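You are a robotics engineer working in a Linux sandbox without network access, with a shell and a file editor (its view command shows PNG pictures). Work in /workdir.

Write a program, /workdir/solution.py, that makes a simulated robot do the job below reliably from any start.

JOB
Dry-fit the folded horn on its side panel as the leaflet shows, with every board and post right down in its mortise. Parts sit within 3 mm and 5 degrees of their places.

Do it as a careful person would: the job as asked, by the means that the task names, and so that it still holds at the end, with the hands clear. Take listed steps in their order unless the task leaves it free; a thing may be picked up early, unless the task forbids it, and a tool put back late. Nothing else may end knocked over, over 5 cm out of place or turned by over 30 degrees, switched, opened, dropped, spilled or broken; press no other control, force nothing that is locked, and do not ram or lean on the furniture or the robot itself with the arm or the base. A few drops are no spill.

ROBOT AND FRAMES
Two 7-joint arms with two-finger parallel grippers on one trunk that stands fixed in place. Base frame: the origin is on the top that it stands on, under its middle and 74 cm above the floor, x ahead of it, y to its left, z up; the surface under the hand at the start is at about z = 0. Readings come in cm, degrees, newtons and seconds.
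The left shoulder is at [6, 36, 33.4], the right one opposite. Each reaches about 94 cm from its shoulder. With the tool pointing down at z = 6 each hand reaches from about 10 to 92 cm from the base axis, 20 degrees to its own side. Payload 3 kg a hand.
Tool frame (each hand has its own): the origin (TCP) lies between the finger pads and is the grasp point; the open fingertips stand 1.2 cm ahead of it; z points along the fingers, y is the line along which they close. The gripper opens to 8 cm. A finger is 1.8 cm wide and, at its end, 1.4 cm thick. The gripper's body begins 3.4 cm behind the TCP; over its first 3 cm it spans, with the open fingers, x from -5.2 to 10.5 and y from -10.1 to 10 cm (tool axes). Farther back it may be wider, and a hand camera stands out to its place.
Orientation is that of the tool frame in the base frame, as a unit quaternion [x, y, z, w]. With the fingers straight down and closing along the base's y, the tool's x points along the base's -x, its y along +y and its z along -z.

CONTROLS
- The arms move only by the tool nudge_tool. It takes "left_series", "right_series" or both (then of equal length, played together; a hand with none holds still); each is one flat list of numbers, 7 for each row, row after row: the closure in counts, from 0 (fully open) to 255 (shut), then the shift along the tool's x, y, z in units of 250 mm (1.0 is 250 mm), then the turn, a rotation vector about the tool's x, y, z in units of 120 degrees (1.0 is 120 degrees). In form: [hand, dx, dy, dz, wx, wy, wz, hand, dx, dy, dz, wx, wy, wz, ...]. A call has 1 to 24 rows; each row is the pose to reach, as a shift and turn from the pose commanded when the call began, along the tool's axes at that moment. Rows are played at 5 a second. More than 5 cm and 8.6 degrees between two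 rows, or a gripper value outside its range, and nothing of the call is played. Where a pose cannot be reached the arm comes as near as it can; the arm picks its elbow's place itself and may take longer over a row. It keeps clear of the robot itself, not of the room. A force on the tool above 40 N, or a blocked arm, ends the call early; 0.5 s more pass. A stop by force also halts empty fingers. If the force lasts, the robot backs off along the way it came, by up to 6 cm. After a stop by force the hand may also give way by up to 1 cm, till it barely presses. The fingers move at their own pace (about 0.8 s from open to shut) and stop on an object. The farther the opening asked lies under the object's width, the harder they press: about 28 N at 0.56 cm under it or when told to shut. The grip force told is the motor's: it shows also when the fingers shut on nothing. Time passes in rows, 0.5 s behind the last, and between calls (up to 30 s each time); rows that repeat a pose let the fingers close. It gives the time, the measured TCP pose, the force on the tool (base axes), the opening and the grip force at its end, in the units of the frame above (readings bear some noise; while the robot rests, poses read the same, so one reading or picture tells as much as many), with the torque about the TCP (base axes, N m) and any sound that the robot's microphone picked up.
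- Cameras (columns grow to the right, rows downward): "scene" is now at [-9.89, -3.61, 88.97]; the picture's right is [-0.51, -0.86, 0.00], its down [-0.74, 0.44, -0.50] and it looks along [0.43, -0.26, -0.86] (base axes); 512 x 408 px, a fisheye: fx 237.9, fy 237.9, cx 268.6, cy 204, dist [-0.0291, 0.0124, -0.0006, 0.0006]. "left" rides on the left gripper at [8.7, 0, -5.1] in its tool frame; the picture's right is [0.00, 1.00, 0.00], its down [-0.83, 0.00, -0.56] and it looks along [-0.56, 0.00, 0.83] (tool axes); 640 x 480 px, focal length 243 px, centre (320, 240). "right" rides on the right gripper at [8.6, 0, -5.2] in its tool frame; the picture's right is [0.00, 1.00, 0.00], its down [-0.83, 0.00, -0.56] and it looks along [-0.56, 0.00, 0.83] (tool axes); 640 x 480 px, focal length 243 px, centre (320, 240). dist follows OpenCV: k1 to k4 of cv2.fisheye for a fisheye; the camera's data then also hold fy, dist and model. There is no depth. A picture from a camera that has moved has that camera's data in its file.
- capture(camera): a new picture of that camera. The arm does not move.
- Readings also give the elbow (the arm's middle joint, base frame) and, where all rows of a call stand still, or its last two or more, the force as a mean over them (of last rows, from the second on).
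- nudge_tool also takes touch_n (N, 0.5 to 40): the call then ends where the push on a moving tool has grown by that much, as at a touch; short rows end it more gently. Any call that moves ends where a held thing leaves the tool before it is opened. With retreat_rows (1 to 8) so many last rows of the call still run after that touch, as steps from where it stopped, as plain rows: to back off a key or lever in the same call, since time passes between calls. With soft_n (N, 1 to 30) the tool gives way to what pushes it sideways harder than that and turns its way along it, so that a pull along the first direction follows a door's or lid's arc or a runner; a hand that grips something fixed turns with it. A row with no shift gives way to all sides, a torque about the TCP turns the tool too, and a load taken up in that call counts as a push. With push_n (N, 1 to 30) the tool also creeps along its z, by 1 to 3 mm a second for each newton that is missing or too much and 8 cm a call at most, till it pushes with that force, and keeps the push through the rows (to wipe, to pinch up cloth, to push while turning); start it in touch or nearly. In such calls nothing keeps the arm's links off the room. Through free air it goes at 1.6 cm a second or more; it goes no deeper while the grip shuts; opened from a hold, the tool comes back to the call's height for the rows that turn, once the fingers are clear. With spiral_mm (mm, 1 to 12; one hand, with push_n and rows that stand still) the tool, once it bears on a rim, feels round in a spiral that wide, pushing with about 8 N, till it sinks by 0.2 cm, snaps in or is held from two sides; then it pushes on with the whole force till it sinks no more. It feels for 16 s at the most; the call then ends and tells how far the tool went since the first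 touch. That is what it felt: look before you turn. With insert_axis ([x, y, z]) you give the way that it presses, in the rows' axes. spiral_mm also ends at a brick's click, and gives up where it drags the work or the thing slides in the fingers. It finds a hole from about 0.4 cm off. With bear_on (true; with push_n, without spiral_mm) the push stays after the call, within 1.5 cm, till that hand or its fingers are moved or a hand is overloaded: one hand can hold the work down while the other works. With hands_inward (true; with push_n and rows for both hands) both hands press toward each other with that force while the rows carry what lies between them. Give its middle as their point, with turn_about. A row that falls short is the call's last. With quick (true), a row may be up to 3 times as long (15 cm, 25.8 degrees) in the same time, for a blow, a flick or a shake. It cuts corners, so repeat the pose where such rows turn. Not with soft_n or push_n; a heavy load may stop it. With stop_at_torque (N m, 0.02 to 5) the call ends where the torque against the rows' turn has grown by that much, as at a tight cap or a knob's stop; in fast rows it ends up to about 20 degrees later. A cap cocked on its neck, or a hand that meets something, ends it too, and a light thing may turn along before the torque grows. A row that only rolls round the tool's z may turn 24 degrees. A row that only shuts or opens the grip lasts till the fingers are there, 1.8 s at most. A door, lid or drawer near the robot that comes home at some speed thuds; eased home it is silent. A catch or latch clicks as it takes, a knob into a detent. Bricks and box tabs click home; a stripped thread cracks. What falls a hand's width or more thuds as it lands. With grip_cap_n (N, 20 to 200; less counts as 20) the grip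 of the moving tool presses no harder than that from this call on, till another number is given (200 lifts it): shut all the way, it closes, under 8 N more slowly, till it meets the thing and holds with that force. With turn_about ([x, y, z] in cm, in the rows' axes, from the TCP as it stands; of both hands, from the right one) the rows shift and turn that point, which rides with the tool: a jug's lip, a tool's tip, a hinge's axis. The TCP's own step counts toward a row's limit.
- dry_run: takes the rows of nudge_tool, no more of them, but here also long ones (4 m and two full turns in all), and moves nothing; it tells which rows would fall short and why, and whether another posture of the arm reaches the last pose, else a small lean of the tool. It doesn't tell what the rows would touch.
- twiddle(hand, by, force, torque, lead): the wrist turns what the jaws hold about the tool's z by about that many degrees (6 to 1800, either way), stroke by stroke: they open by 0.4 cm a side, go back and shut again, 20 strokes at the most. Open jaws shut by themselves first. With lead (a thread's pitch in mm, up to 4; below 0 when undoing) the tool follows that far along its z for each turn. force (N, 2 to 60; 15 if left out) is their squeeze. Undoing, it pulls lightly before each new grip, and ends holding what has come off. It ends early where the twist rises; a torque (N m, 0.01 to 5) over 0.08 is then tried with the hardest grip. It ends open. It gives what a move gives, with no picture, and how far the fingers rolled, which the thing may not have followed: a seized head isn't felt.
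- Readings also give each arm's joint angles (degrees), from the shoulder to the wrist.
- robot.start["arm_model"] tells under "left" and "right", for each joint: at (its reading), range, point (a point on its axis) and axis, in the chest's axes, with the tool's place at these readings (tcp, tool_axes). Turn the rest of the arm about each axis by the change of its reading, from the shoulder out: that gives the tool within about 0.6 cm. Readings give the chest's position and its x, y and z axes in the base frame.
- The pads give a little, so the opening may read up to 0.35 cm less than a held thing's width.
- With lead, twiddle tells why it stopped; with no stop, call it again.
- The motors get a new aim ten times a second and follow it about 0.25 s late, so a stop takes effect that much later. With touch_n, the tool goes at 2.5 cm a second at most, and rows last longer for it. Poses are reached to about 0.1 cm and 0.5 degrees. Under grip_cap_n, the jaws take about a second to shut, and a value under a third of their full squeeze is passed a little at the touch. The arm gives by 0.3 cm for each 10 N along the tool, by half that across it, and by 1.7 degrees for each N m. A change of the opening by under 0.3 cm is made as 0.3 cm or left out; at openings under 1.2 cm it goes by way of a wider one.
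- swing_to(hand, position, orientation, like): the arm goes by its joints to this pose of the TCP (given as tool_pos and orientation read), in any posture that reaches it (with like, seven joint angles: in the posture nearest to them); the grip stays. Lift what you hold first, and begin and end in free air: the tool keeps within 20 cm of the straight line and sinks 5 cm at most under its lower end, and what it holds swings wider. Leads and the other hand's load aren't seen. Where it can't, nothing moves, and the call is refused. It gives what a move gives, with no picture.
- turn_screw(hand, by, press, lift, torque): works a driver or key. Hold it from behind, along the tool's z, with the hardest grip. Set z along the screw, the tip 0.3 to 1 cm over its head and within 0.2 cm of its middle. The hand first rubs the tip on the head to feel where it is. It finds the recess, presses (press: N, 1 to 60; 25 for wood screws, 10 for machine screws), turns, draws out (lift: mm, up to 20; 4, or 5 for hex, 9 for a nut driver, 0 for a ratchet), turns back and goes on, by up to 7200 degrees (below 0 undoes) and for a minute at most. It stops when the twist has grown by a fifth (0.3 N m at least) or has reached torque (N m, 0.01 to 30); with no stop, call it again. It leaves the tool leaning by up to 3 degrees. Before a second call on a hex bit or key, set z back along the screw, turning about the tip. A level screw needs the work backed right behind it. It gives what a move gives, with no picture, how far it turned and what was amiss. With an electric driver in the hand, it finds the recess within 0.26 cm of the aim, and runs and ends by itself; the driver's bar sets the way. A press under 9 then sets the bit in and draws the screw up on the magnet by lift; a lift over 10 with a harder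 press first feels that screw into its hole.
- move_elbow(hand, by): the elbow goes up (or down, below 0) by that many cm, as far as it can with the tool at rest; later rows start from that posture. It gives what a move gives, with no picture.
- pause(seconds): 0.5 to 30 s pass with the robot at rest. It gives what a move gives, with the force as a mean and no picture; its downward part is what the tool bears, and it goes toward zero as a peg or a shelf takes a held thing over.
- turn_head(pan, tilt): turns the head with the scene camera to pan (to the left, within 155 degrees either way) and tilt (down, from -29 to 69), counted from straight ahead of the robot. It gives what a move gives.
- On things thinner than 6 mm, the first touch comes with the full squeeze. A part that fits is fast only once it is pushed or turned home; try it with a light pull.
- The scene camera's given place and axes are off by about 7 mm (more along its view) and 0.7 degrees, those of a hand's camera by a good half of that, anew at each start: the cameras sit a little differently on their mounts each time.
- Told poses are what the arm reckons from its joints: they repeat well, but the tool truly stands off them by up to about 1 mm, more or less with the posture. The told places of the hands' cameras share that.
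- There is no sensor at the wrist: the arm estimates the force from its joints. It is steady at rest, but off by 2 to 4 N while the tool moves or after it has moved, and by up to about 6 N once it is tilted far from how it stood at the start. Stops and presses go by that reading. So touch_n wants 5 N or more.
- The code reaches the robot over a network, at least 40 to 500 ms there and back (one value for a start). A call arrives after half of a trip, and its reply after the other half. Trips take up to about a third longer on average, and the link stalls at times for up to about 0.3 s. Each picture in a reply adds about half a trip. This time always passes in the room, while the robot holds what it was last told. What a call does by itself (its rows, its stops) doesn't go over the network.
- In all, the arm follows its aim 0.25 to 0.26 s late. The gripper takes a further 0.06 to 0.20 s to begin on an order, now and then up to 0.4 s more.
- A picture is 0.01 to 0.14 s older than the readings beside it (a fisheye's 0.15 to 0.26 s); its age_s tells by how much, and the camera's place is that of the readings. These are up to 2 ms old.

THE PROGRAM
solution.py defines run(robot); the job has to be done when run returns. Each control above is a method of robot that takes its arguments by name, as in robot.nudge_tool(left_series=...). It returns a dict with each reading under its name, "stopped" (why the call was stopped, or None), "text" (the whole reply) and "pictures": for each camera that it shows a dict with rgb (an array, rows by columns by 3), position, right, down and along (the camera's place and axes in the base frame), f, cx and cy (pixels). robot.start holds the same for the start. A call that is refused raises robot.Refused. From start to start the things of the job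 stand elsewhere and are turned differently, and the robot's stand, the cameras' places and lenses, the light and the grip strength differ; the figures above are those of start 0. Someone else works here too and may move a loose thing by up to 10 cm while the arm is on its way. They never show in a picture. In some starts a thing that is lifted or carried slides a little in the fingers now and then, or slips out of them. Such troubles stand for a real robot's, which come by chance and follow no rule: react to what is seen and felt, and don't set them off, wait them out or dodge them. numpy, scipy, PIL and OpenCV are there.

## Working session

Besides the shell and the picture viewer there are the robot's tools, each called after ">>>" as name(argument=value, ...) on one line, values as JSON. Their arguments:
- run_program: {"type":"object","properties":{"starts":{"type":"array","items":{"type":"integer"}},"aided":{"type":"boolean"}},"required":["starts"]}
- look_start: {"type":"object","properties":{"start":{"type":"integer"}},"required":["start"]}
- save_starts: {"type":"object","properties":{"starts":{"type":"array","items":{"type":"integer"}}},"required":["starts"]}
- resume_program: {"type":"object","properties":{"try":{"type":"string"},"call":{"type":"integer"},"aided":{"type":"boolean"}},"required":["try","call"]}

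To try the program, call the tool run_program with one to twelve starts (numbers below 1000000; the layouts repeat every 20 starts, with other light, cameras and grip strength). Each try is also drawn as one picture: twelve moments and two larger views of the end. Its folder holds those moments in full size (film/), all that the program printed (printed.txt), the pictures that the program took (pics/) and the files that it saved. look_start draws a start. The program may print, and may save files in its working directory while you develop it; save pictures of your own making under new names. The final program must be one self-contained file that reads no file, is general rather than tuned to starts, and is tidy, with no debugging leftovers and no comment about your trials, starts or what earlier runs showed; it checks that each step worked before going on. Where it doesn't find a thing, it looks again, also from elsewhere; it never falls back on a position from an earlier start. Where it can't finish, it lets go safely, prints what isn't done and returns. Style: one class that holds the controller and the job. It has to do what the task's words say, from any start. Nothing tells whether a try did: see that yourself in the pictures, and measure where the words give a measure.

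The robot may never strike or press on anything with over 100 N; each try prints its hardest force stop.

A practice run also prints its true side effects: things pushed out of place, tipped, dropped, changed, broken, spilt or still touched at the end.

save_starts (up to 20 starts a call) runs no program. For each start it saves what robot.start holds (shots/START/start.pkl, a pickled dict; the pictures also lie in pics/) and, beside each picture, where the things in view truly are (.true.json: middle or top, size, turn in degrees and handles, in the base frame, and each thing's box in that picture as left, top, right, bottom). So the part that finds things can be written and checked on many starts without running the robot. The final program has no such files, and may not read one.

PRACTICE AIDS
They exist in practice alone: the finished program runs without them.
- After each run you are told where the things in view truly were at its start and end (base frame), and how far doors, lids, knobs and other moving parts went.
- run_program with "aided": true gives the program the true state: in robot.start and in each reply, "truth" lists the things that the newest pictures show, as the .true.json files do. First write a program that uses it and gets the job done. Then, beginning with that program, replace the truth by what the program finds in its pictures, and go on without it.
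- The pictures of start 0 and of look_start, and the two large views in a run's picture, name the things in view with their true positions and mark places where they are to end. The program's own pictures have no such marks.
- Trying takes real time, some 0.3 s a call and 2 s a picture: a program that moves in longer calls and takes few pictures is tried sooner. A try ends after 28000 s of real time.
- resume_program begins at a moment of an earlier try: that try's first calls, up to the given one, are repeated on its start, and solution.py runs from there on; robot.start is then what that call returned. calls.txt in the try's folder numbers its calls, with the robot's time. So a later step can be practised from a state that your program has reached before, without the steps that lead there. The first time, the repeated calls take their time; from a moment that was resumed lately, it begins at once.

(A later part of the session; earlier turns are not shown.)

```bash
cd /workdir; ls; ls dev runs; wc -l dev/*.py; cat dev/sol.py
```

```text
dev
pics
runs
shots
solution.py
start0
dev:
ba0.py
ba1.npy
ba1.py
exp1.py
exp2.py
exp3.py
exp4.py
ik0.py
lib0.py
plan0.py
sol.py
t_plan.py
u.py
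wall.py

runs:
002_start1
003_start0
004_start0
005_start0
006_start0
   28 dev/ba0.py
   85 dev/ba1.py
   26 dev/exp1.py
   45 dev/exp2.py
   13 dev/exp3.py
   25 dev/exp4.py
   35 dev/ik0.py
   42 dev/lib0.py
   36 dev/plan0.py
  574 dev/sol.py
   16 dev/t_plan.py
   18 dev/u.py
   19 dev/wall.py
  962 total
"""Dry-fit the folded horn: set eight boards and two posts into the mortises of the side panel.

Lengths are in cm and angles in degrees; poses are 4 x 4 matrices. The panel's frame lies in the
middle of its top, x toward the spine's mortise. A part's frame lies in the middle of its foot,
x along the board (toward the baffle's opening) and z up.
"""
import itertools
from types import SimpleNamespace

import cv2
import numpy as np
from numpy.linalg import inv, norm
from scipy.optimize import least_squares
from scipy.spatial.transform import Rotation

PANEL_SIZE = (22.0, 30.0, 1.5)
HEIGHT, THICKNESS, TENON, SHOULDER = 8.7, 0.9, 0.6, 2.0
POST_RADIUS, PIN_RADIUS = 0.9, 0.475
RACK_FLOOR = -0.9
LENGTHS = {"spine": 26.6, "long divider": 16.4, "medium divider": 14.0, "short divider": 11.5,
           "deflector": 7.6, "post": 0.0, "baffle": 18.0, "end board": 20.6}
# The leaflet's steps in their order: the part, its mortise on the panel (x, y, turn), and the
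# side step (x, y) that keeps it off its neighbours on the way down.
STEPS = (
    ("spine", (9.85, 0.0, 90.0), (0.0, 0.0)),
    ("long divider", (-1.11, 5.95, 0.0), (0.0, 0.0)),
    ("medium divider", (2.26, 2.10, 5.0), (-0.7, 0.0)),
    ("short divider", (-3.52, -3.57, 5.0), (0.0, 0.0)),
    ("deflector", (6.10, -10.10, 45.0), (-0.7, 0.0)),
    ("post", (3.5, 9.9, 0.0), (0.0, 0.0)),
    ("post", (-5.5, -9.0, 0.0), (0.0, 0.0)),
    ("baffle", (-9.85, 4.32, 90.0), (-0.7, 0.0)),
    ("end board", (0.0, 13.85, 0.0), (0.0, 0.7)),
    ("end board", (0.0, -13.85, 0.0), (0.0, -0.7)),
)

HANDS = ("right", "left")
DOWN = np.diag([-1.0, 1.0, -1.0, 1.0])
PARK_AZIMUTH = {"right": 0.0, "left": 40.0}
PARK_RADIUS, PARK_HEIGHT = 40.0, {"right": 62.0, "left": 40.0}
GRIP_DEPTH = 1.1
CARRY_HEIGHT = 19.5
FULL_OPENING = 8.0


class Unfinished(Exception):
    pass


def frame(x=0.0, y=0.0, z=0.0, yaw=0.0, pitch=0.0, roll=0.0):
    pose = np.eye(4)
    pose[:3, :3] = Rotation.from_euler("ZYX", [yaw, pitch, roll], degrees=True).as_matrix()
    pose[:3, 3] = x, y, z
    return pose


def numbers(pose):
    """The inverse of frame()."""
    return np.r_[pose[:3, 3], Rotation.from_matrix(pose[:3, :3]).as_euler("ZYX", degrees=True)]


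def twist(pose):
    return np.r_[pose[:3, 3], Rotation.from_matrix(pose[:3, :3]).as_rotvec(degrees=True)]


def apply(pose, points):
    return np.asarray(points, float) @ pose[:3, :3].T + pose[:3, 3]


def raised(pose, by):
    return frame(z=by) @ pose


def at_height(pose, z):
    return raised(pose, z - pose[2, 3])


class HornFitter:
    def __init__(self, robot):
        self.robot = robot
        self.reading = robot.start
        self.aim = {hand: self.tool(hand) for hand in HANDS}
        self.opening = dict.fromkeys(HANDS, FULL_OPENING)
        self.parked = dict.fromkeys(HANDS, False)
        self.mount = {hand: np.eye(4) for hand in HANDS}
        self.panel = {}
        self.arms = {}
        for hand in HANDS:
            model = robot.start["arm_model"][hand]
            chest = np.array(robot.start["chest position"])
            home = np.eye(4)
            home[:3, :3], home[:3, 3] = np.transpose(model["tool_axes"]), chest + model["tcp"]
            axes = np.array(model["axis"])
            self.arms[hand] = SimpleNamespace(
                at=np.array(model["at"]), limits=np.array(model["range"]), home=home,
                points=chest + model["point"], axes=axes / norm(axes, axis=1)[:, None],
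                shoulder=(chest + model["point"][0])[:2], sense=np.sign(axes[0, 2]))

    # ---------------------------------------------------------------- reach

    def forward(self, hand, joints):
        """The tool's pose, and each joint's point and axis."""
        arm = self.arms[hand]
        turns = Rotation.from_rotvec(arm.axes * np.radians(joints - arm.at)[:, None]).as_matrix()
        chain, points, axes = np.eye(4), [], []
        for turn, point, axis in zip(turns, arm.points, arm.axes):
            points.append(apply(chain, point))
            axes.append(chain[:3, :3] @ axis)
            link = np.eye(4)
            link[:3, :3], link[:3, 3] = turn, point - turn @ point
            chain = chain @ link
        return chain @ arm.home, np.array(points), np.array(axes)

    def polar(self, hand, position):
        dx, dy = position[:2] - self.arms[hand].shoulder
        return np.hypot(dx, dy), np.degrees(np.arctan2(dy, dx))

    def wrist_roll(self, hand, pose):
        """About where the last joint stands at this pose."""
        arm = self.arms[hand]
        roll = arm.sense * (self.polar(hand, pose[:3, 3])[1] - numbers(pose @ DOWN)[3])
        low = arm.limits[6].mean() - 180
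        return (roll - low) % 360 + low

    def reachable(self, hand, pose):
        """Whether the arm gets there with its elbow up, tucked in and clear of its limits."""
        arm = self.arms[hand]
        roll = self.wrist_roll(hand, pose)
        joints = np.array([arm.sense * self.polar(hand, pose[:3, 3])[1], 0, 0, 140, 0, 40, roll])
        free = [0, 1, 3, 4, 5, 6]
        for _ in range(25):
            tool, points, axes = self.forward(hand, joints)
            turn = Rotation.from_matrix(pose[:3, :3] @ tool[:3, :3].T).as_rotvec()
            error = np.r_[pose[:3, 3] - tool[:3, 3], 30 * turn]
            if norm(error) < 0.03:
                break
            jacobian = np.c_[np.cross(axes, tool[:3, 3] - points), 30 * axes].T[:, free]
            step = np.degrees(np.linalg.solve(jacobian.T @ jacobian + 0.5 * np.eye(6), jacobian.T @ error))
            joints[free] += step * min(1, 20 / np.abs(step).max())
        else:
            return False
        low, high = arm.limits[6]
        return bool(42 < joints[3] < arm.limits[3, 1] - 2.5 and joints[5] > 8 and abs(joints[4]) < 100
                    and low + 8 < min(roll, joints[6]) and max(roll, joints[6]) < high - 8
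                    and abs(points[2, 1]) < abs(arm.shoulder[1]) + 9)

    def route(self, hand, start, goal, load=None):
        """Poses from start to goal that keep off the shoulder and the leaflet, and turn the way the wrist can.

        load holds the corners of a carried part, in the tool's frame.
        """
        arm = self.arms[hand]
        a, b = numbers(start @ DOWN), numbers(goal @ DOWN)
        a[3], b[3] = self.wrist_roll(hand, start), self.wrist_roll(hand, goal)
        nearest = min(self.polar(hand, a)[0], self.polar(hand, b)[0]), max(self.polar(hand, a)[0], self.polar(hand, b)[0])
        outline = [(x, y, -3.4) for x, y in ((0, -10), (0, 10), (10.5, 0), (-5.2, 0))]
        outline = np.array(outline + ([] if load is None else list(load)))
        count = 1 + int(max(norm(b[:3] - a[:3]) / 2, np.abs(b[3:] - a[3:]).max() / 4))
        poses = []
        for share in np.arange(1, count) / count:
            now = a + (b - a) * share
            radius, azimuth = self.polar(hand, now)
            wanted = min(nearest[0] + 12 * min(share, 1 - share), nearest[1], 36.0)
            now[:2] = arm.shoulder + (now[:2] - arm.shoulder) * max(1, wanted / radius)
            now[3] = azimuth - arm.sense * now[3]
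            pose = frame(*now) @ DOWN
            if hand in self.panel:
                panel = self.panel[hand]
                corners = apply(inv(panel) @ pose, outline)
                excess = (corners[:, 0] - 13.5 - 0.5 * corners[:, 2]).max()
                pose[:3, 3] -= panel[:3, 0] * np.clip(excess, 0, 40 * min(share, 1 - share))
            poses.append(pose)
        return poses + [goal]

    # ---------------------------------------------------------------- motion

    def tool(self, hand):
        pose = np.eye(4)
        pose[:3, :3] = Rotation.from_quat(self.reading[hand + "_orientation"]).as_matrix()
        pose[:3, 3] = self.reading[hand + "_tool_pos"]
        return pose

    def width(self, hand):
        return self.reading[hand + "_width"]

    def move(self, hand, poses, step=4.0, rest=1, **options):
        """Take the tool through the poses at `step` cm a row; tell whether it got there unhindered."""
        knots = [self.aim[hand]] + list(poses)
        legs = [twist(inv(a) @ b) for a, b in zip(knots, knots[1:])]
        ends = np.cumsum([0] + [max(norm(leg[:3]) / step, norm(leg[3:]) / 7.5, 1e-6) for leg in legs])
        rows = []
        for mark in np.linspace(0, ends[-1], int(np.ceil(ends[-1])) + 1)[1:]:
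            index = min(np.searchsorted(ends, mark), len(legs)) - 1
            part = legs[index] * (mark - ends[index]) / (ends[index + 1] - ends[index])
            shift = frame(*part[:3])
            shift[:3, :3] = Rotation.from_rotvec(part[3:], degrees=True).as_matrix()
            rows.append(knots[index] @ shift)
        return self.play(hand, rows + [knots[-1]] * rest, **options)

    def play(self, hand, rows, **options):
        closure = round(255 * (1 - self.opening[hand] / FULL_OPENING))
        for first in range(0, len(rows), 23):
            batch = rows[first:first + 23]
            series = []
            for row in batch:
                change = twist(inv(self.aim[hand]) @ row)
                series += [closure, *(change[:3] / 25).tolist(), *(change[3:] / 120).tolist()]
            self.reading = self.robot.nudge_tool(**{hand + "_series": series}, **options)
            self.aim[hand] = batch[-1]
            if self.reading["stopped"] or "out of reach" in self.reading["text"]:
                self.aim[hand] = self.tool(hand)
                return False
        return True

    def grip(self, hand, opening):
        self.opening[hand] = opening
        self.play(hand, [self.aim[hand]] * 3)

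    def travel(self, hand, goal, height=0.0, load=None):
        """Go up to `height`, across and down to the goal."""
        start = self.aim[hand]
        over_start, over_goal = (at_height(pose, max(height, pose[2, 3])) for pose in (start, goal))
        return self.move(hand, [over_start] + self.route(hand, over_start, over_goal, load) + [goal])

    def park_pose(self, hand, z):
        azimuth = PARK_AZIMUTH[hand]
        return frame(*self.arms[hand].shoulder, z, azimuth) @ frame(PARK_RADIUS) @ DOWN

    def park(self, hand):
        if not self.parked[hand]:
            low = self.park_pose(hand, 34.0)
            start = at_height(self.aim[hand], max(self.aim[hand][2, 3], 22.0 if hand in self.panel else 34.0))
            self.move(hand, [start] + self.route(hand, start, low) + [self.park_pose(hand, PARK_HEIGHT[hand])], rest=0)
            self.parked[hand] = True

    def engage(self, hand):
        """Give this hand the bench to itself."""
        self.park(HANDS[hand == HANDS[0]])
        if self.parked[hand]:
            self.move(hand, [self.park_pose(hand, 34.0)], rest=0)
            self.parked[hand] = False

    # ---------------------------------------------------------------- pictures

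    def look(self, hand):
        self.reading = self.robot.capture(camera=hand)
        return self.view_of(hand, self.reading)

    def view_of(self, hand, reading):
        picture = reading["pictures"][hand]
        told, tool = np.eye(4), np.eye(4)
        axes = np.transpose([picture[key] for key in ("right", "down", "along")])
        told[:3, :3], told[:3, 3] = Rotation.from_matrix(axes).as_matrix(), picture["position"]
        tool[:3, :3] = Rotation.from_quat(reading[hand + "_orientation"]).as_matrix()
        tool[:3, 3] = reading[hand + "_tool_pos"]
        image = cv2.GaussianBlur(np.asarray(picture["rgb"], np.float32), (0, 0), 0.6)
        return SimpleNamespace(hand=hand, image=image, f=picture["f"], centre=np.array([picture["cx"], picture["cy"]]),
                               told=told, camera=told @ self.mount[hand], tool=tool, gap=reading[hand + "_width"] / 2)

    @staticmethod
    def project(view, camera, points):
        local = (points - camera[:3, 3]) @ camera[:3, :3]
        return view.centre + view.f * local[..., :2] / np.maximum(local[..., 2:], 1e-3)

    @staticmethod
    def blocked(eye, points, boxes):
        """Which points lie behind one of the boxes (low corner, high corner), seen from the eye."""
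        rays = points - eye
        rays = np.where(np.abs(rays) < 1e-9, 1e-9, rays)
        hidden = np.zeros(points.shape[:-1], bool)
        for low, high in boxes:
            a, b = (np.array(low) - eye) / rays, (np.array(high) - eye) / rays
            enter, leave = np.minimum(a, b).max(-1), np.maximum(a, b).min(-1)
            hidden |= (enter < leave) & (enter < 1) & (leave > 0)
        return hidden

    def in_sight(self, view, camera, points, border=4):
        """Which points fall inside the picture and are not behind the gripper."""
        pixels = self.project(view, camera, points)
        size = np.array(view.image.shape[1::-1])
        inside = ((pixels > border) & (pixels < size - 1 - border)).all(-1)
        mount, gap = inv(view.tool) @ view.camera, view.gap
        boxes = [((-2.4, -10.5, -12), (2.4, 10.5, -3.7))]
        for near, far, low, high in ((gap + 0.06, gap + 1.7, -1.2, 1.35), (gap + 0.5, gap + 3.3, -4.5, -0.3)):
            boxes += [((-1.15, near, low), (1.15, far, high)), ((-1.15, -far, low), (1.15, -near, high))]
        return inside & ~self.blocked(mount[:3, 3], apply(mount @ inv(camera), points), boxes)

    def flatten(self, view, plane, half, pitch):
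        """The picture as it falls on a plane, `half` cm to each side at `pitch` cm a pixel, and where it is valid."""
        xs, ys = (np.arange(-reach, reach + pitch / 2, pitch) for reach in half)
        points = np.stack([*np.meshgrid(xs, ys), np.zeros((len(ys), len(xs)))], -1)
        camera = inv(plane) @ view.camera
        pixels = self.project(view, camera, points).astype(np.float32)
        image = cv2.remap(view.image, pixels, None, cv2.INTER_LINEAR, borderMode=cv2.BORDER_REPLICATE)
        return image, self.in_sight(view, camera, points)

    def trace(self, view, camera, edges, reach):
        """Find the model's edges in the picture, up to `reach` pixels from where they are expected.

        A row of edges is a point, the edge's direction and, where known, the way from light to dark.
        """
        edges = edges[self.in_sight(view, camera, edges[:, :3])]
        points = edges[:, :3]
        if not len(points):
            return points, points[:, :2], points[:, :2], np.zeros(0, bool)
        pixels = self.project(view, camera, points)
        along = self.project(view, camera, points + 0.01 * edges[:, 3:6]) - pixels
        along /= np.maximum(norm(along, axis=1), 1e-9)[:, None]
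        across = along[:, ::-1] * (1, -1)
< truncated lines 353-355 >
...ss[:, None] * offsets[:, None]
        profile = sum(cv2.remap(view.image, (samples + side * along[:, None]).astype(np.float32), None,
                                cv2.INTER_CUBIC, borderMode=cv2.BORDER_REPLICATE) for side in (-1, 0, 1)) / 3
        slope = profile[:, 2:] - profile[:, :-2]
        score = np.where(darkward[:, None] == 0, norm(slope, axis=2) / np.sqrt(3), -darkward[:, None] * slope.mean(2))
        index = np.arange(len(points))
        best = 1 + (score[:, 1:-1] * np.exp(-0.25 * (offsets[2:-2] / reach) ** 2)).argmax(1)
        before, peak, after = (score[index, best + k] for k in (-1, 0, 1))
        shift = offsets[best + 1] + 0.25 * np.clip((before - after) / np.minimum(before - 2 * peak + after, -1e-6), -1, 1)
        found = (peak >= before) & (peak >= after) & (peak > 1.5 + 0.02 * profile.mean((1, 2)))
        return points, pixels + across * shift[:, None], across, found

    def fit(self, views, cameras, model, spread, reaches, start=None):
        """Adjust parameters till the model's edges lie on the pictures' edges.

        cameras(parameters) gives each view's camera in the model's frame, model(eye) the edges seen from
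        there, and spread how far each parameter may plausibly be from zero. Returns the parameters and the
        share of the edges that was found in place.
        """
        spread = np.array(spread, float)
        scaled = np.zeros(len(spread)) if start is None else start / spread

        def misses(scaled):
            return [((self.project(view, camera, points) - pixels) * across).sum(1)[found]
                    for view, camera, (points, pixels, across, found) in zip(views, cameras(scaled * spread), traces)]

        def residuals(scaled):
            errors = np.concatenate(misses(scaled)) / softness
            return np.r_[np.sign(errors) * np.sqrt(np.log1p(errors ** 2)), scaled]

        for reach in reaches:
            softness = max(0.4, reach / 5)
            traces = [self.trace(view, camera, model(camera[:3, 3]), reach)
                      for view, camera in zip(views, cameras(scaled * spread))]
            scaled = least_squares(residuals, scaled, method="lm", max_nfev=15 * len(spread)).x
        expected = sum(len(trace[0]) for trace in traces)
        return scaled * spread, (np.abs(np.concatenate(misses(scaled))) < 0.8).sum() / max(expected, 40)

    @staticmethod
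    def line(a, b, spacing, darkward=(0, 0, 0), inset=0.15):
        a, b = np.array(a, float), np.array(b, float)
        length = norm(b - a)
        shares = np.linspace(inset / length, 1 - inset / length, max(3, int(length / spacing)))
        return np.c_[a + shares[:, None] * (b - a), np.tile(np.r_[(b - a) / length, darkward], (len(shares), 1))]

    @staticmethod
    def circle(x, y, z, radius, count, darkward=0):
        angles = np.arange(count) * 2 * np.pi / count
        outward = np.c_[np.cos(angles), np.sin(angles), 0 * angles]
        return np.c_[(x, y, z) + radius * outward, np.cross((0, 0, 1), outward), darkward * outward]

    # ---------------------------------------------------------------- the panel

    @staticmethod
    def mortise_corners(name, place, slack=0.025):
        half = LENGTHS[name] / 2 - SHOULDER + slack, THICKNESS / 2 + slack
        corners = [(half[0] * i, half[1] * j, 0) for i, j in ((-1, -1), (1, -1), (1, 1), (-1, 1))]
        return apply(frame(*place[:2], 0, place[2]), corners)

    def panel_edges(self, eye):
        """Where each mortise's lit chamfer meets its wall, the foot of that wall, and the panel's outline."""
        rims = []
        for name, place, _ in STEPS:
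            if name == "post":
                rims.append(self.circle(*place[:2], 0, PIN_RADIUS + 0.02, 12, -1))
                continue
            corners = self.mortise_corners(name, place, 0.02)
            for a, b in zip(corners, np.roll(corners, -1, 0)):
                rims.append(self.line(a, b, 0.4, np.cross((0, 0, 1), (b - a) / norm(b - a)), 0.25))
        rims = np.vstack(rims)
        rims[:, 2] = -0.08
        sight = eye - rims[:, :3]
        facing = (sight * rims[:, 6:]).sum(1) / sight[:, 2]
        feet = rims[(facing > 0.012 * eye[2] + 0.15) & (facing < 1.0)]
        feet[:, 2], feet[:, 6:] = -0.58, -feet[:, 6:]
        corners = np.array([(-1, -1, 0), (1, -1, 0), (1, 1, 0), (-1, 1, 0)]) * PANEL_SIZE / 2
        outline = [self.line(a, b, 0.5, inset=3.5) for a, b in zip(corners, np.roll(corners, -1, 0))
                   if np.cross(b - a, eye - a)[2] > 0]
        return np.vstack([rims[facing > -0.6], feet] + outline)

    def match_panel(self, view, guess, reach, turns, lifts=(0.0,), pitch=0.25):
        """The pose near the guess at which the mortise pattern best fits the picture's dark lines, and how well."""
        best = -1.0, guess
        half = int(20 / pitch)
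        patterns = {}
        for turn in turns:
            pattern = np.zeros((2 * half + 1, 2 * half + 1), np.uint8)
            for name, place, _ in STEPS:
                if name != "post":
                    corners = apply(frame(yaw=turn), self.mortise_corners(name, place))[:, :2] / pitch + half
                    cv2.fillConvexPoly(pattern, np.round(corners * 16).astype(np.int32), 255, cv2.LINE_AA, 4)
            patterns[turn] = cv2.GaussianBlur(pattern.astype(np.float32), (0, 0), 0.25 / pitch)
        for lift in lifts:
            plane = guess @ frame(z=lift)
            image, valid = self.flatten(view, plane, (reach + half * pitch,) * 2, pitch)
            size = 2 * int(1.0 / pitch) + 1
            dark = cv2.morphologyEx(np.log(image.mean(2) + 8), cv2.MORPH_BLACKHAT, np.ones((size, size), np.uint8))
            dark = (np.clip(dark, 0, 0.4) * valid).astype(np.float32)
            dark -= cv2.GaussianBlur(dark, (0, 0), 1.5 / pitch)
            dark += np.random.default_rng(0).normal(0, 0.01, dark.shape).astype(np.float32)
            for turn, pattern in patterns.items():
                _, score, _, (column, row) = cv2.minMaxLoc(cv2.matchTemplate(dark, pattern, cv2.TM_CCOEFF_NORMED))
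                if score > best[0]:
                    best = score, plane @ frame(column * pitch - reach, row * pitch - reach, 0, turn)
        return best

    def find_panel(self):
        """A rough pose of the panel, from high above the bench."""
        bench = frame(40.0, 0.0, PANEL_SIZE[2])
        for hand, ahead, yaw in (("right", 0, 20), ("left", 0, -60), ("right", 12, 20), ("left", 12, -60), ("right", 6, 0)):
            self.engage(hand)
            side = self.arms[hand].shoulder
            self.travel(hand, frame(side[0] + 37 + ahead, side[1], 44, yaw, 15) @ DOWN)
            view = self.look(hand)
            score, panel = self.match_panel(view, bench, 48, range(0, 360, 4), pitch=0.4)
            if score > 0.2:
                return self.match_panel(view, panel, 2, np.arange(-3, 3.1, 1.0))[1]
        raise Unfinished("the side panel was not found")

    def viewpoint(self, hand, x, y, z, yaw, tilt):
        """The reachable tool pose nearest to this one over the panel, or None."""
        pose = self.panel[hand] @ frame(x, y, z, yaw, tilt) @ DOWN
        radius, azimuth = self.polar(hand, pose[:3, 3])
        outward = frame(yaw=azimuth)[:3, 0] * (1 if radius < 50 else -1)
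        for shift in range(12):
            shifted = frame(*outward * shift) @ pose
            if self.reachable(hand, shifted):
                return shifted
        return None

    def calibrate(self, hand, rough):
        """Find how this hand's camera sits on its mount, and where this arm has to go to meet the panel."""
        self.engage(hand)
        self.panel[hand] = rough
        self.opening[hand] = FULL_OPENING
        ahead = self.polar(hand, rough[:3, 3])[1] - numbers(rough)[3]
        views, cameras = [], []
        for turn, tilt, forward, aside, z in ((0, 0, -3, -5, 18), (0, 25, 4, 5, 16), (-75, 5, -3, 0, 18), (-35, 20, 3, -4, 17),
                                              (75, 5, -3, 0, 18), (35, 20, 3, 4, 17), (0, 10, 0, 0, 20), (50, 0, -4, 0, 21)):
            if len(views) >= 5:
                break
            x, y, _ = apply(frame(yaw=ahead + turn), (forward, aside, 0))
            pose = self.viewpoint(hand, x, y, z, ahead + turn, tilt)
            if pose is not None and self.travel(hand, pose):
                view = self.look(hand)
                camera = self.camera_over_panel(view, rough)
                if camera is not None:
                    views.append(view)
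                    cameras.append(camera)
        if len(views) < 3 or not self.solve_mount(hand, views, cameras):
            raise Unfinished(f"the {hand} camera did not get a good look at the mortises")

    def camera_over_panel(self, view, rough):
        """The camera's pose in the panel's frame, from one close picture."""
        _, panel = self.match_panel(view, rough, 4, (-1.5, 0.0, 1.5), np.arange(-2.5, 2.6, 0.5), 0.2)
        camera = inv(panel) @ view.camera
        change, share = self.fit([view], lambda p: [frame(*p) @ camera], self.panel_edges, (0.5,) * 3 + (1,) * 3, (6, 4, 2))
        return frame(*change) @ camera if share > 0.5 else None

    def solve_mount(self, hand, views, cameras):
        rough = self.panel[hand]

        def predicted(p):
            return [inv(rough @ frame(*p[6:])) @ view.told @ frame(*p[:6]) for view in views]

        def mismatch(p):
            return np.concatenate([twist(inv(a) @ b) * (1, 1, 1, 0.3, 0.3, 0.3) for a, b in zip(predicted(p), cameras)])

        start = least_squares(mismatch, np.zeros(10), loss="soft_l1", f_scale=0.1).x
        p, share = self.fit(views, predicted, self.panel_edges, (1.0,) * 10, (3, 2), start)
        self.mount[hand], self.panel[hand] = frame(*p[:6]), rough @ frame(*p[6:])
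        self.note("calibration", hand, p[:6], numbers(self.panel[hand]), share, len(views))
        return share > 0.5

    def note(self, *items):
        pass

    # ---------------------------------------------------------------- planning

    @staticmethod
    def grasp_pose(turn, offset, tilt):
        """The tool in a part's frame: `offset` from the middle toward the camera's side, which `tilt` raises."""
        return frame(z=HEIGHT - GRIP_DEPTH, yaw=turn) @ frame(-offset, pitch=tilt) @ DOWN

    @staticmethod
    def corners(name):
        half = max(LENGTHS[name] / 2, POST_RADIUS)
        return np.array([(x, 0, z) for x in np.linspace(-half, half, 5) for z in (0, HEIGHT)])

    def fingers_clear(self, tool, name, others):
        """Whether the opened fingers, at this pose in the panel's frame, stay off the other parts."""
        half = self.clearance(name) / 2 + 1.7
        points = apply(tool, [(x, y, z) for x in (-1.2, -0.4, 0.4, 1.2) for y in np.linspace(-half, half, 13) for z in (-0.8, 1.2)])
        for other in others:
            local = np.abs(apply(inv(other.pose), points)[:, :2])
            size = (LENGTHS[other.name] / 2, THICKNESS / 2) if other.name != "post" else (POST_RADIUS, POST_RADIUS)
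            if (local < np.array(size) + 0.1).all(1).any():
                return False
        return True

    @staticmethod
    def clearance(name):
        """The opening with which the fingers come and go."""
        return 3.0 if name == "post" else 2.0

    def plans(self, part, source, target):
        """Ways to carry a part from source to target (panel frame), the most comfortable first."""
        name = part.name
        if name == "post":
            turns, flips, offsets = range(0, 360, 30), range(0, 360, 30), (0,)
        else:
            turns, flips = (0, 180), (0,) if name == "baffle" and target[2, 3] > RACK_FLOOR + 0.15 else (0, 180)
            offsets = [s for s in np.arange(-4, 4.1, 0.5) if abs(s) <= LENGTHS[name] / 2 - SHOULDER + 0.25]
        options = []
        for hand, turn, flip, offset, tilt in itertools.product(HANDS, turns, flips, offsets, (0, 10, 15, 20, 25)):
            grasp, seat = self.grasp_pose(turn, offset, tilt), target @ frame(yaw=flip)
            ends = [self.panel[hand] @ pose @ grasp for pose in (source, seat)]
            radii = [self.polar(hand, pose[:3, 3])[0] for pose in ends]
            if min(radii) < 27.5 - 0.25 * tilt or max(radii) > 81:
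                continue
            rolls = [self.wrist_roll(hand, pose) for pose in ends]
            cost = (tilt / 6 + abs(offset) * (0.4 + LENGTHS[name] / 25) + (abs(rolls[0]) + abs(rolls[1])) / 150
                    + max(0, max(radii) - 72) / 4 + 0.5 * self.parked[hand])
            options.append(SimpleNamespace(hand=hand, grasp=grasp, seat=seat, ends=ends, cost=cost, how=(turn, flip, offset, tilt)))
        others = [other for other in self.parts if other is not part]
        for plan in sorted(options, key=lambda option: option.cost):
            hand = plan.hand
            if not all(self.fingers_clear(pose @ plan.grasp, name, others) for pose in (source, plan.seat)):
                continue
            lifted = [at_height(pose, CARRY_HEIGHT) for pose in plan.ends]
            if not all(self.reachable(hand, pose) for pose in plan.ends + lifted):
                continue
            load = apply(inv(plan.grasp), self.corners(name))
            path = self.route(hand, *lifted, load)
            swept = np.vstack([apply(pose, load)[:, :2] for pose in path])
            if (all(norm(swept - arm.shoulder, axis=1).min() > 12 for arm in self.arms.values())
                    and all(self.reachable(hand, pose) for pose in path[::4])):
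                yield plan

    def itinerary(self, name, target):
        """The part to take for this step, and the moves that get it to its mortise."""
        waiting = [part for part in self.parts if part.name == name and not part.seated]
        twins = [self.seat_pose(place) for other, place, _ in STEPS[self.step + 1:] if other == name]
        choices = []
        for part in waiting:
            plan = next(self.plans(part, part.pose, target), None)
            if plan:
                rest = [next(self.plans(twin, twin.pose, seat), None)
                        for twin, seat in zip([twin for twin in waiting if twin is not part], twins)]
                choices.append((plan.cost + sum(other.cost if other else 20 for other in rest), part, [plan]))
        for part, slot in itertools.product([] if choices else waiting, self.free_slots):
            if (slot.name == "post") == (name == "post") and LENGTHS[slot.name] >= LENGTHS[name]:
                for first in itertools.islice(self.plans(part, part.pose, slot.pose), 4):
                    second = next(self.plans(part, first.seat, target), None)
                    if second:
                        choices.append((first.cost + second.cost, part, [first, second]))
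        if not choices:
            raise Unfinished(f"neither arm can take the {name} to its mortise")
        return min(choices, key=lambda choice: choice[0])[1:]

    @staticmethod
    def seat_pose(place):
        return frame(place[0], place[1], -TENON, place[2])
```

```bash
cd /workdir; cat dev/u.py; cat dev/t_plan.py; cat dev/lib0.py; cat solution.py | tail -80
```

```text
import pickle,numpy as np,cv2
from PIL import Image
def load(run,name):
    return pickle.load(open(f'/workdir/runs/{run}/{name}.pkl','rb'))
def proj(c,P):
    d=np.asarray(P,float)-c['position']
    z=d@c['along']
    return np.stack([c['cx']+c['f']*(d@c['right'])/z,c['cy']+c['f']*(d@c['down'])/z],-1)
def plane(c,o,eu,ev,nu,nv,res):
    u,v=np.meshgrid(np.arange(nu)*res,np.arange(nv)*res)
    P=np.array(o,float)+u[...,None]*np.array(eu,float)+v[...,None]*np.array(ev,float)
    q=proj(c,P).astype(np.float32)
    return cv2.remap(c['rgb'],q[...,0],q[...,1],cv2.INTER_CUBIC)
def save(a,n): Image.fromarray(np.ascontiguousarray(a)).save('/workdir/pics/'+n+'.png')
def mont(ims,nc):
    ims=list(ims)
    while len(ims)%nc: ims.append(np.zeros_like(ims[0]))
    return np.vstack([np.hstack(ims[i:i+nc]) for i in range(0,len(ims),nc)])
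import pickle,sys,time,itertools
from sol import *
np.set_printoptions(suppress=True,precision=2,linewidth=160)
class R: start=pickle.load(open('/workdir/shots/0/start.pkl','rb'))
RACK=[('spine',0,33.4,0),('long divider',0,26.2,0),('medium divider',0,-26.2,0),('short divider',-5,-22.6,0),('deflector',-5,22.6,0),('post',7,22.6,0),('post',7,-22.6,0),('baffle',0,-29.8,180),('end board',0,29.8,0),('end board',0,-33.4,0)]
if __name__=='__main__':
  for P in itertools.product((29,34,39),(-27,-22,-17,-12,-7)):
    t=time.time(); j=HornFitter(R); j.panel={h:frame(*P,1.5) for h in HANDS}; j.parked={'right':False,'left':True}
    j.parts=[SimpleNamespace(name=n,pose=frame(x,y,RACK_FLOOR,a),seated=False) for n,x,y,a in RACK]; j.free_slots=[]; out=[]
    for j.step,(name,place,side) in enumerate(STEPS):
        try: part,plans=j.itinerary(name,j.seat_pose(place))
        except Unfinished as e: out.append('NONE'); continue
        j.free_slots.append(SimpleNamespace(name=name,pose=part.pose)); part.pose=plans[-1].seat; part.seated=True
        j.parked={h:h!=plans[-1].hand for h in HANDS}
        out.append(name[:3]+':'+'+'.join(p.hand[0].upper()+'%d,%d'%p.how[:2]+(f's{p.how[2]:g}' if p.how[2] else '')+(f't{p.how[3]}' if p.how[3] else '') for p in plans))
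    print(P,' '.join(out),round(time.time()-t),flush=True)
import numpy as np, pickle
from scipy.spatial.transform import Rotation as Rot
DOWN = np.diag([-1.0, 1.0, -1.0])
def rz(d): return Rot.from_euler('z', d, degrees=True).as_matrix()
def ry(d): return Rot.from_euler('y', d, degrees=True).as_matrix()
def rx(d): return Rot.from_euler('x', d, degrees=True).as_matrix()
class B:
    def __init__(s, robot):
        s.r = robot; s.last = robot.start; s.grip = {'left':0,'right':0}; s.cmd={}
        for h in ('left','right'): s.sync(h)
        s.log=[]
    def pose(s,h):
        return np.array(s.last[h+'_tool_pos'],float), Rot.from_quat(s.last[h+'_orientation']).as_matrix()
    def sync(s,h): s.cmd[h]=s.pose(h)
    def rows(s,h,poses,grips):
        p0,R0=s.cmd[h]; out=[]
        for (p,R),g in zip(poses,grips):
            out+= [float(g)]+list(R0.T@(p-p0)/25.0)+list(Rot.from_matrix(R0.T@R).as_rotvec(degrees=True)/120.)
        return [float(v) for v in out]
    def move(s,h,p=None,R=None,g=None,step=4.0,turn=7.0,hold=0,**kw):
        p0,R0=s.cmd[h]
        p=p0 if p is None else np.array(p,float); R=R0 if R is None else R
        if g is not None: s.grip[h]=g
        w=Rot.from_matrix(R0.T@R).as_rotvec(degrees=True)
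        n=max(1,int(np.ceil(np.linalg.norm(p-p0)/step)),int(np.ceil(np.linalg.norm(w)/turn)))
        poses=[(p0+(p-p0)*k/n,R0@Rot.from_rotvec(w*k/n,degrees=True).as_matrix()) for k in range(1,n+1)]
        poses+= [poses[-1]]*hold
        while poses:
            c,poses=poses[:24],poses[24:]
            s.last=s.r.nudge_tool(**{h+'_series':s.rows(h,c,[s.grip[h]]*len(c))},**kw)
            if s.last['stopped']:
                print('stopped',s.last['stopped']); s.sync(h); break
            s.cmd[h]=c[-1]
        return s.last
    def snap(s,h,name):
        r=s.r.capture(camera=h); s.last=r
        pickle.dump(r,open(name+'.pkl','wb'))
        return r['pictures'][h]
    def show(s,h,tag=''):
        L=s.last
        p,R=s.pose(h)
        print(tag,'t',L['t'],'p',p,'err',np.round(p-s.cmd[h][0],2),'rerr',np.round(Rot.from_matrix(R@s.cmd[h][1].T).as_rotvec(degrees=True),2),'F',L[h+'_wrist_force'],'M',L[h+'_moment'],'w',L[h+'_width'],'gf',L[h+'_grasp_force'],'J',L[h+'_joint angles'])
import numpy as np, pickle
from scipy.spatial.transform import Rotation as Rot
DOWN = np.diag([-1.0, 1.0, -1.0])
def rz(d): return Rot.from_euler('z', d, degrees=True).as_matrix()
def ry(d): return Rot.from_euler('y', d, degrees=True).as_matrix()
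def rx(d): return Rot.from_euler('x', d, degrees=True).as_matrix()
class B:
    def __init__(s, robot):
        s.r = robot; s.last = robot.start; s.grip = {'left':0,'right':0}; s.cmd={}
        for h in ('left','right'): s.sync(h)
        s.log=[]
    def pose(s,h):
        return np.array(s.last[h+'_tool_pos'],float), Rot.from_quat(s.last[h+'_orientation']).as_matrix()
    def sync(s,h): s.cmd[h]=s.pose(h)
    def rows(s,h,poses,grips):
        p0,R0=s.cmd[h]; out=[]
        for (p,R),g in zip(poses,grips):
            out+= [float(g)]+list(R0.T@(p-p0)/25.0)+list(Rot.from_matrix(R0.T@R).as_rotvec(degrees=True)/120.)
        return [float(v) for v in out]
    def move(s,h,p=None,R=None,g=None,step=4.0,turn=7.0,hold=0,**kw):
        p0,R0=s.cmd[h]
        p=p0 if p is None else np.array(p,float); R=R0 if R is None else R
        if g is not None: s.grip[h]=g
        w=Rot.from_matrix(R0.T@R).as_rotvec(degrees=True)
        n=max(1,int(np.ceil(np.linalg.norm(p-p0)/step)),int(np.ceil(np.linalg.norm(w)/turn)))
        poses=[(p0+(p-p0)*k/n,R0@Rot.from_rotvec(w*k/n,degrees=True).as_matrix()) for k in range(1,n+1)]
        poses+= [poses[-1]]*hold
        while poses:
            c,poses=poses[:24],poses[24:]
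            s.last=s.r.nudge_tool(**{h+'_series':s.rows(h,c,[s.grip[h]]*len(c))},**kw)
            if s.last['stopped']:
                print('stopped',s.last['stopped']); s.sync(h); break
            s.cmd[h]=c[-1]
        return s.last
    def snap(s,h,name):
        r=s.r.capture(camera=h); s.last=r
        pickle.dump(r,open(name+'.pkl','wb'))
        return r['pictures'][h]
    def show(s,h,tag=''):
        L=s.last
        p,R=s.pose(h)
        print(tag,'t',L['t'],'p',p,'err',np.round(p-s.cmd[h][0],2),'rerr',np.round(Rot.from_matrix(R@s.cmd[h][1].T).as_rotvec(degrees=True),2),'F',L[h+'_wrist_force'],'M',L[h+'_moment'],'w',L[h+'_width'],'gf',L[h+'_grasp_force'],'J',L[h+'_joint angles'])
def run(robot):
    b=B(robot); h='right'
    b.move('left',[40,45,34],DOWN)
    b.move(h,[40,-36,30],DOWN)
    def dry(h,poses,tag):
        try:
            r=robot.dry_run(**{h+'_series':b.rows(h,poses,[0]*len(poses))})
            print(tag,{k:v for k,v in r.items() if k not in('text',)} if tag=='first' else '',r['text'])
        except robot.Refused as e: print(tag,'refused',e)
    dry(h,[(np.array([40,-36,20.]),DOWN)],'first')
    for d in (30,28,26,24,22):
        for t in (0,20):
            R=ry(t)@DOWN
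            dry(h,[(np.array([6+d,-36,20.]),R),(np.array([6+d,-36,8.3]),R)],f'd{d} t{t}')
    for d in (32,30,28,26,24):
        r=b.move(h,[6+d,-36,22],DOWN,hold=1); b.show(h,f'real {d}'); print(r['right_elbow'],[l for l in r['text'].split('\n') if not l.startswith(('left','right_','chest','head','t:'))]); b.sync(h)
    r=b.move(h,[45,-36,25],DOWN,hold=1); b.show(h,'back'); print(r['right_elbow']); b.sync(h)
    for yaw in (-45,-90,-110,0,90,150,175):
        r=b.move(h,[29,-10,25],rz(yaw)@DOWN,hold=1); b.show(h,f'yaw {yaw}'); print(r['right_elbow'],[l for l in r['text'].split('\n') if not l.startswith(('left','right_','chest','head','t:'))]); b.sync(h)
    b.move(h,[29,-10,25],rz(90)@DOWN)
    b.move(h,[40,-40,30],DOWN); b.sync(h)
    h='left'
    b.move(h,[40,10,30],DOWN)
    for y in (-30,-36,-40,-44):
        dry(h,[(np.array([24,-10,20.]),DOWN),(np.array([24,y,20.]),DOWN),(np.array([24,y,8.3]),DOWN)],f'left {y}')
```

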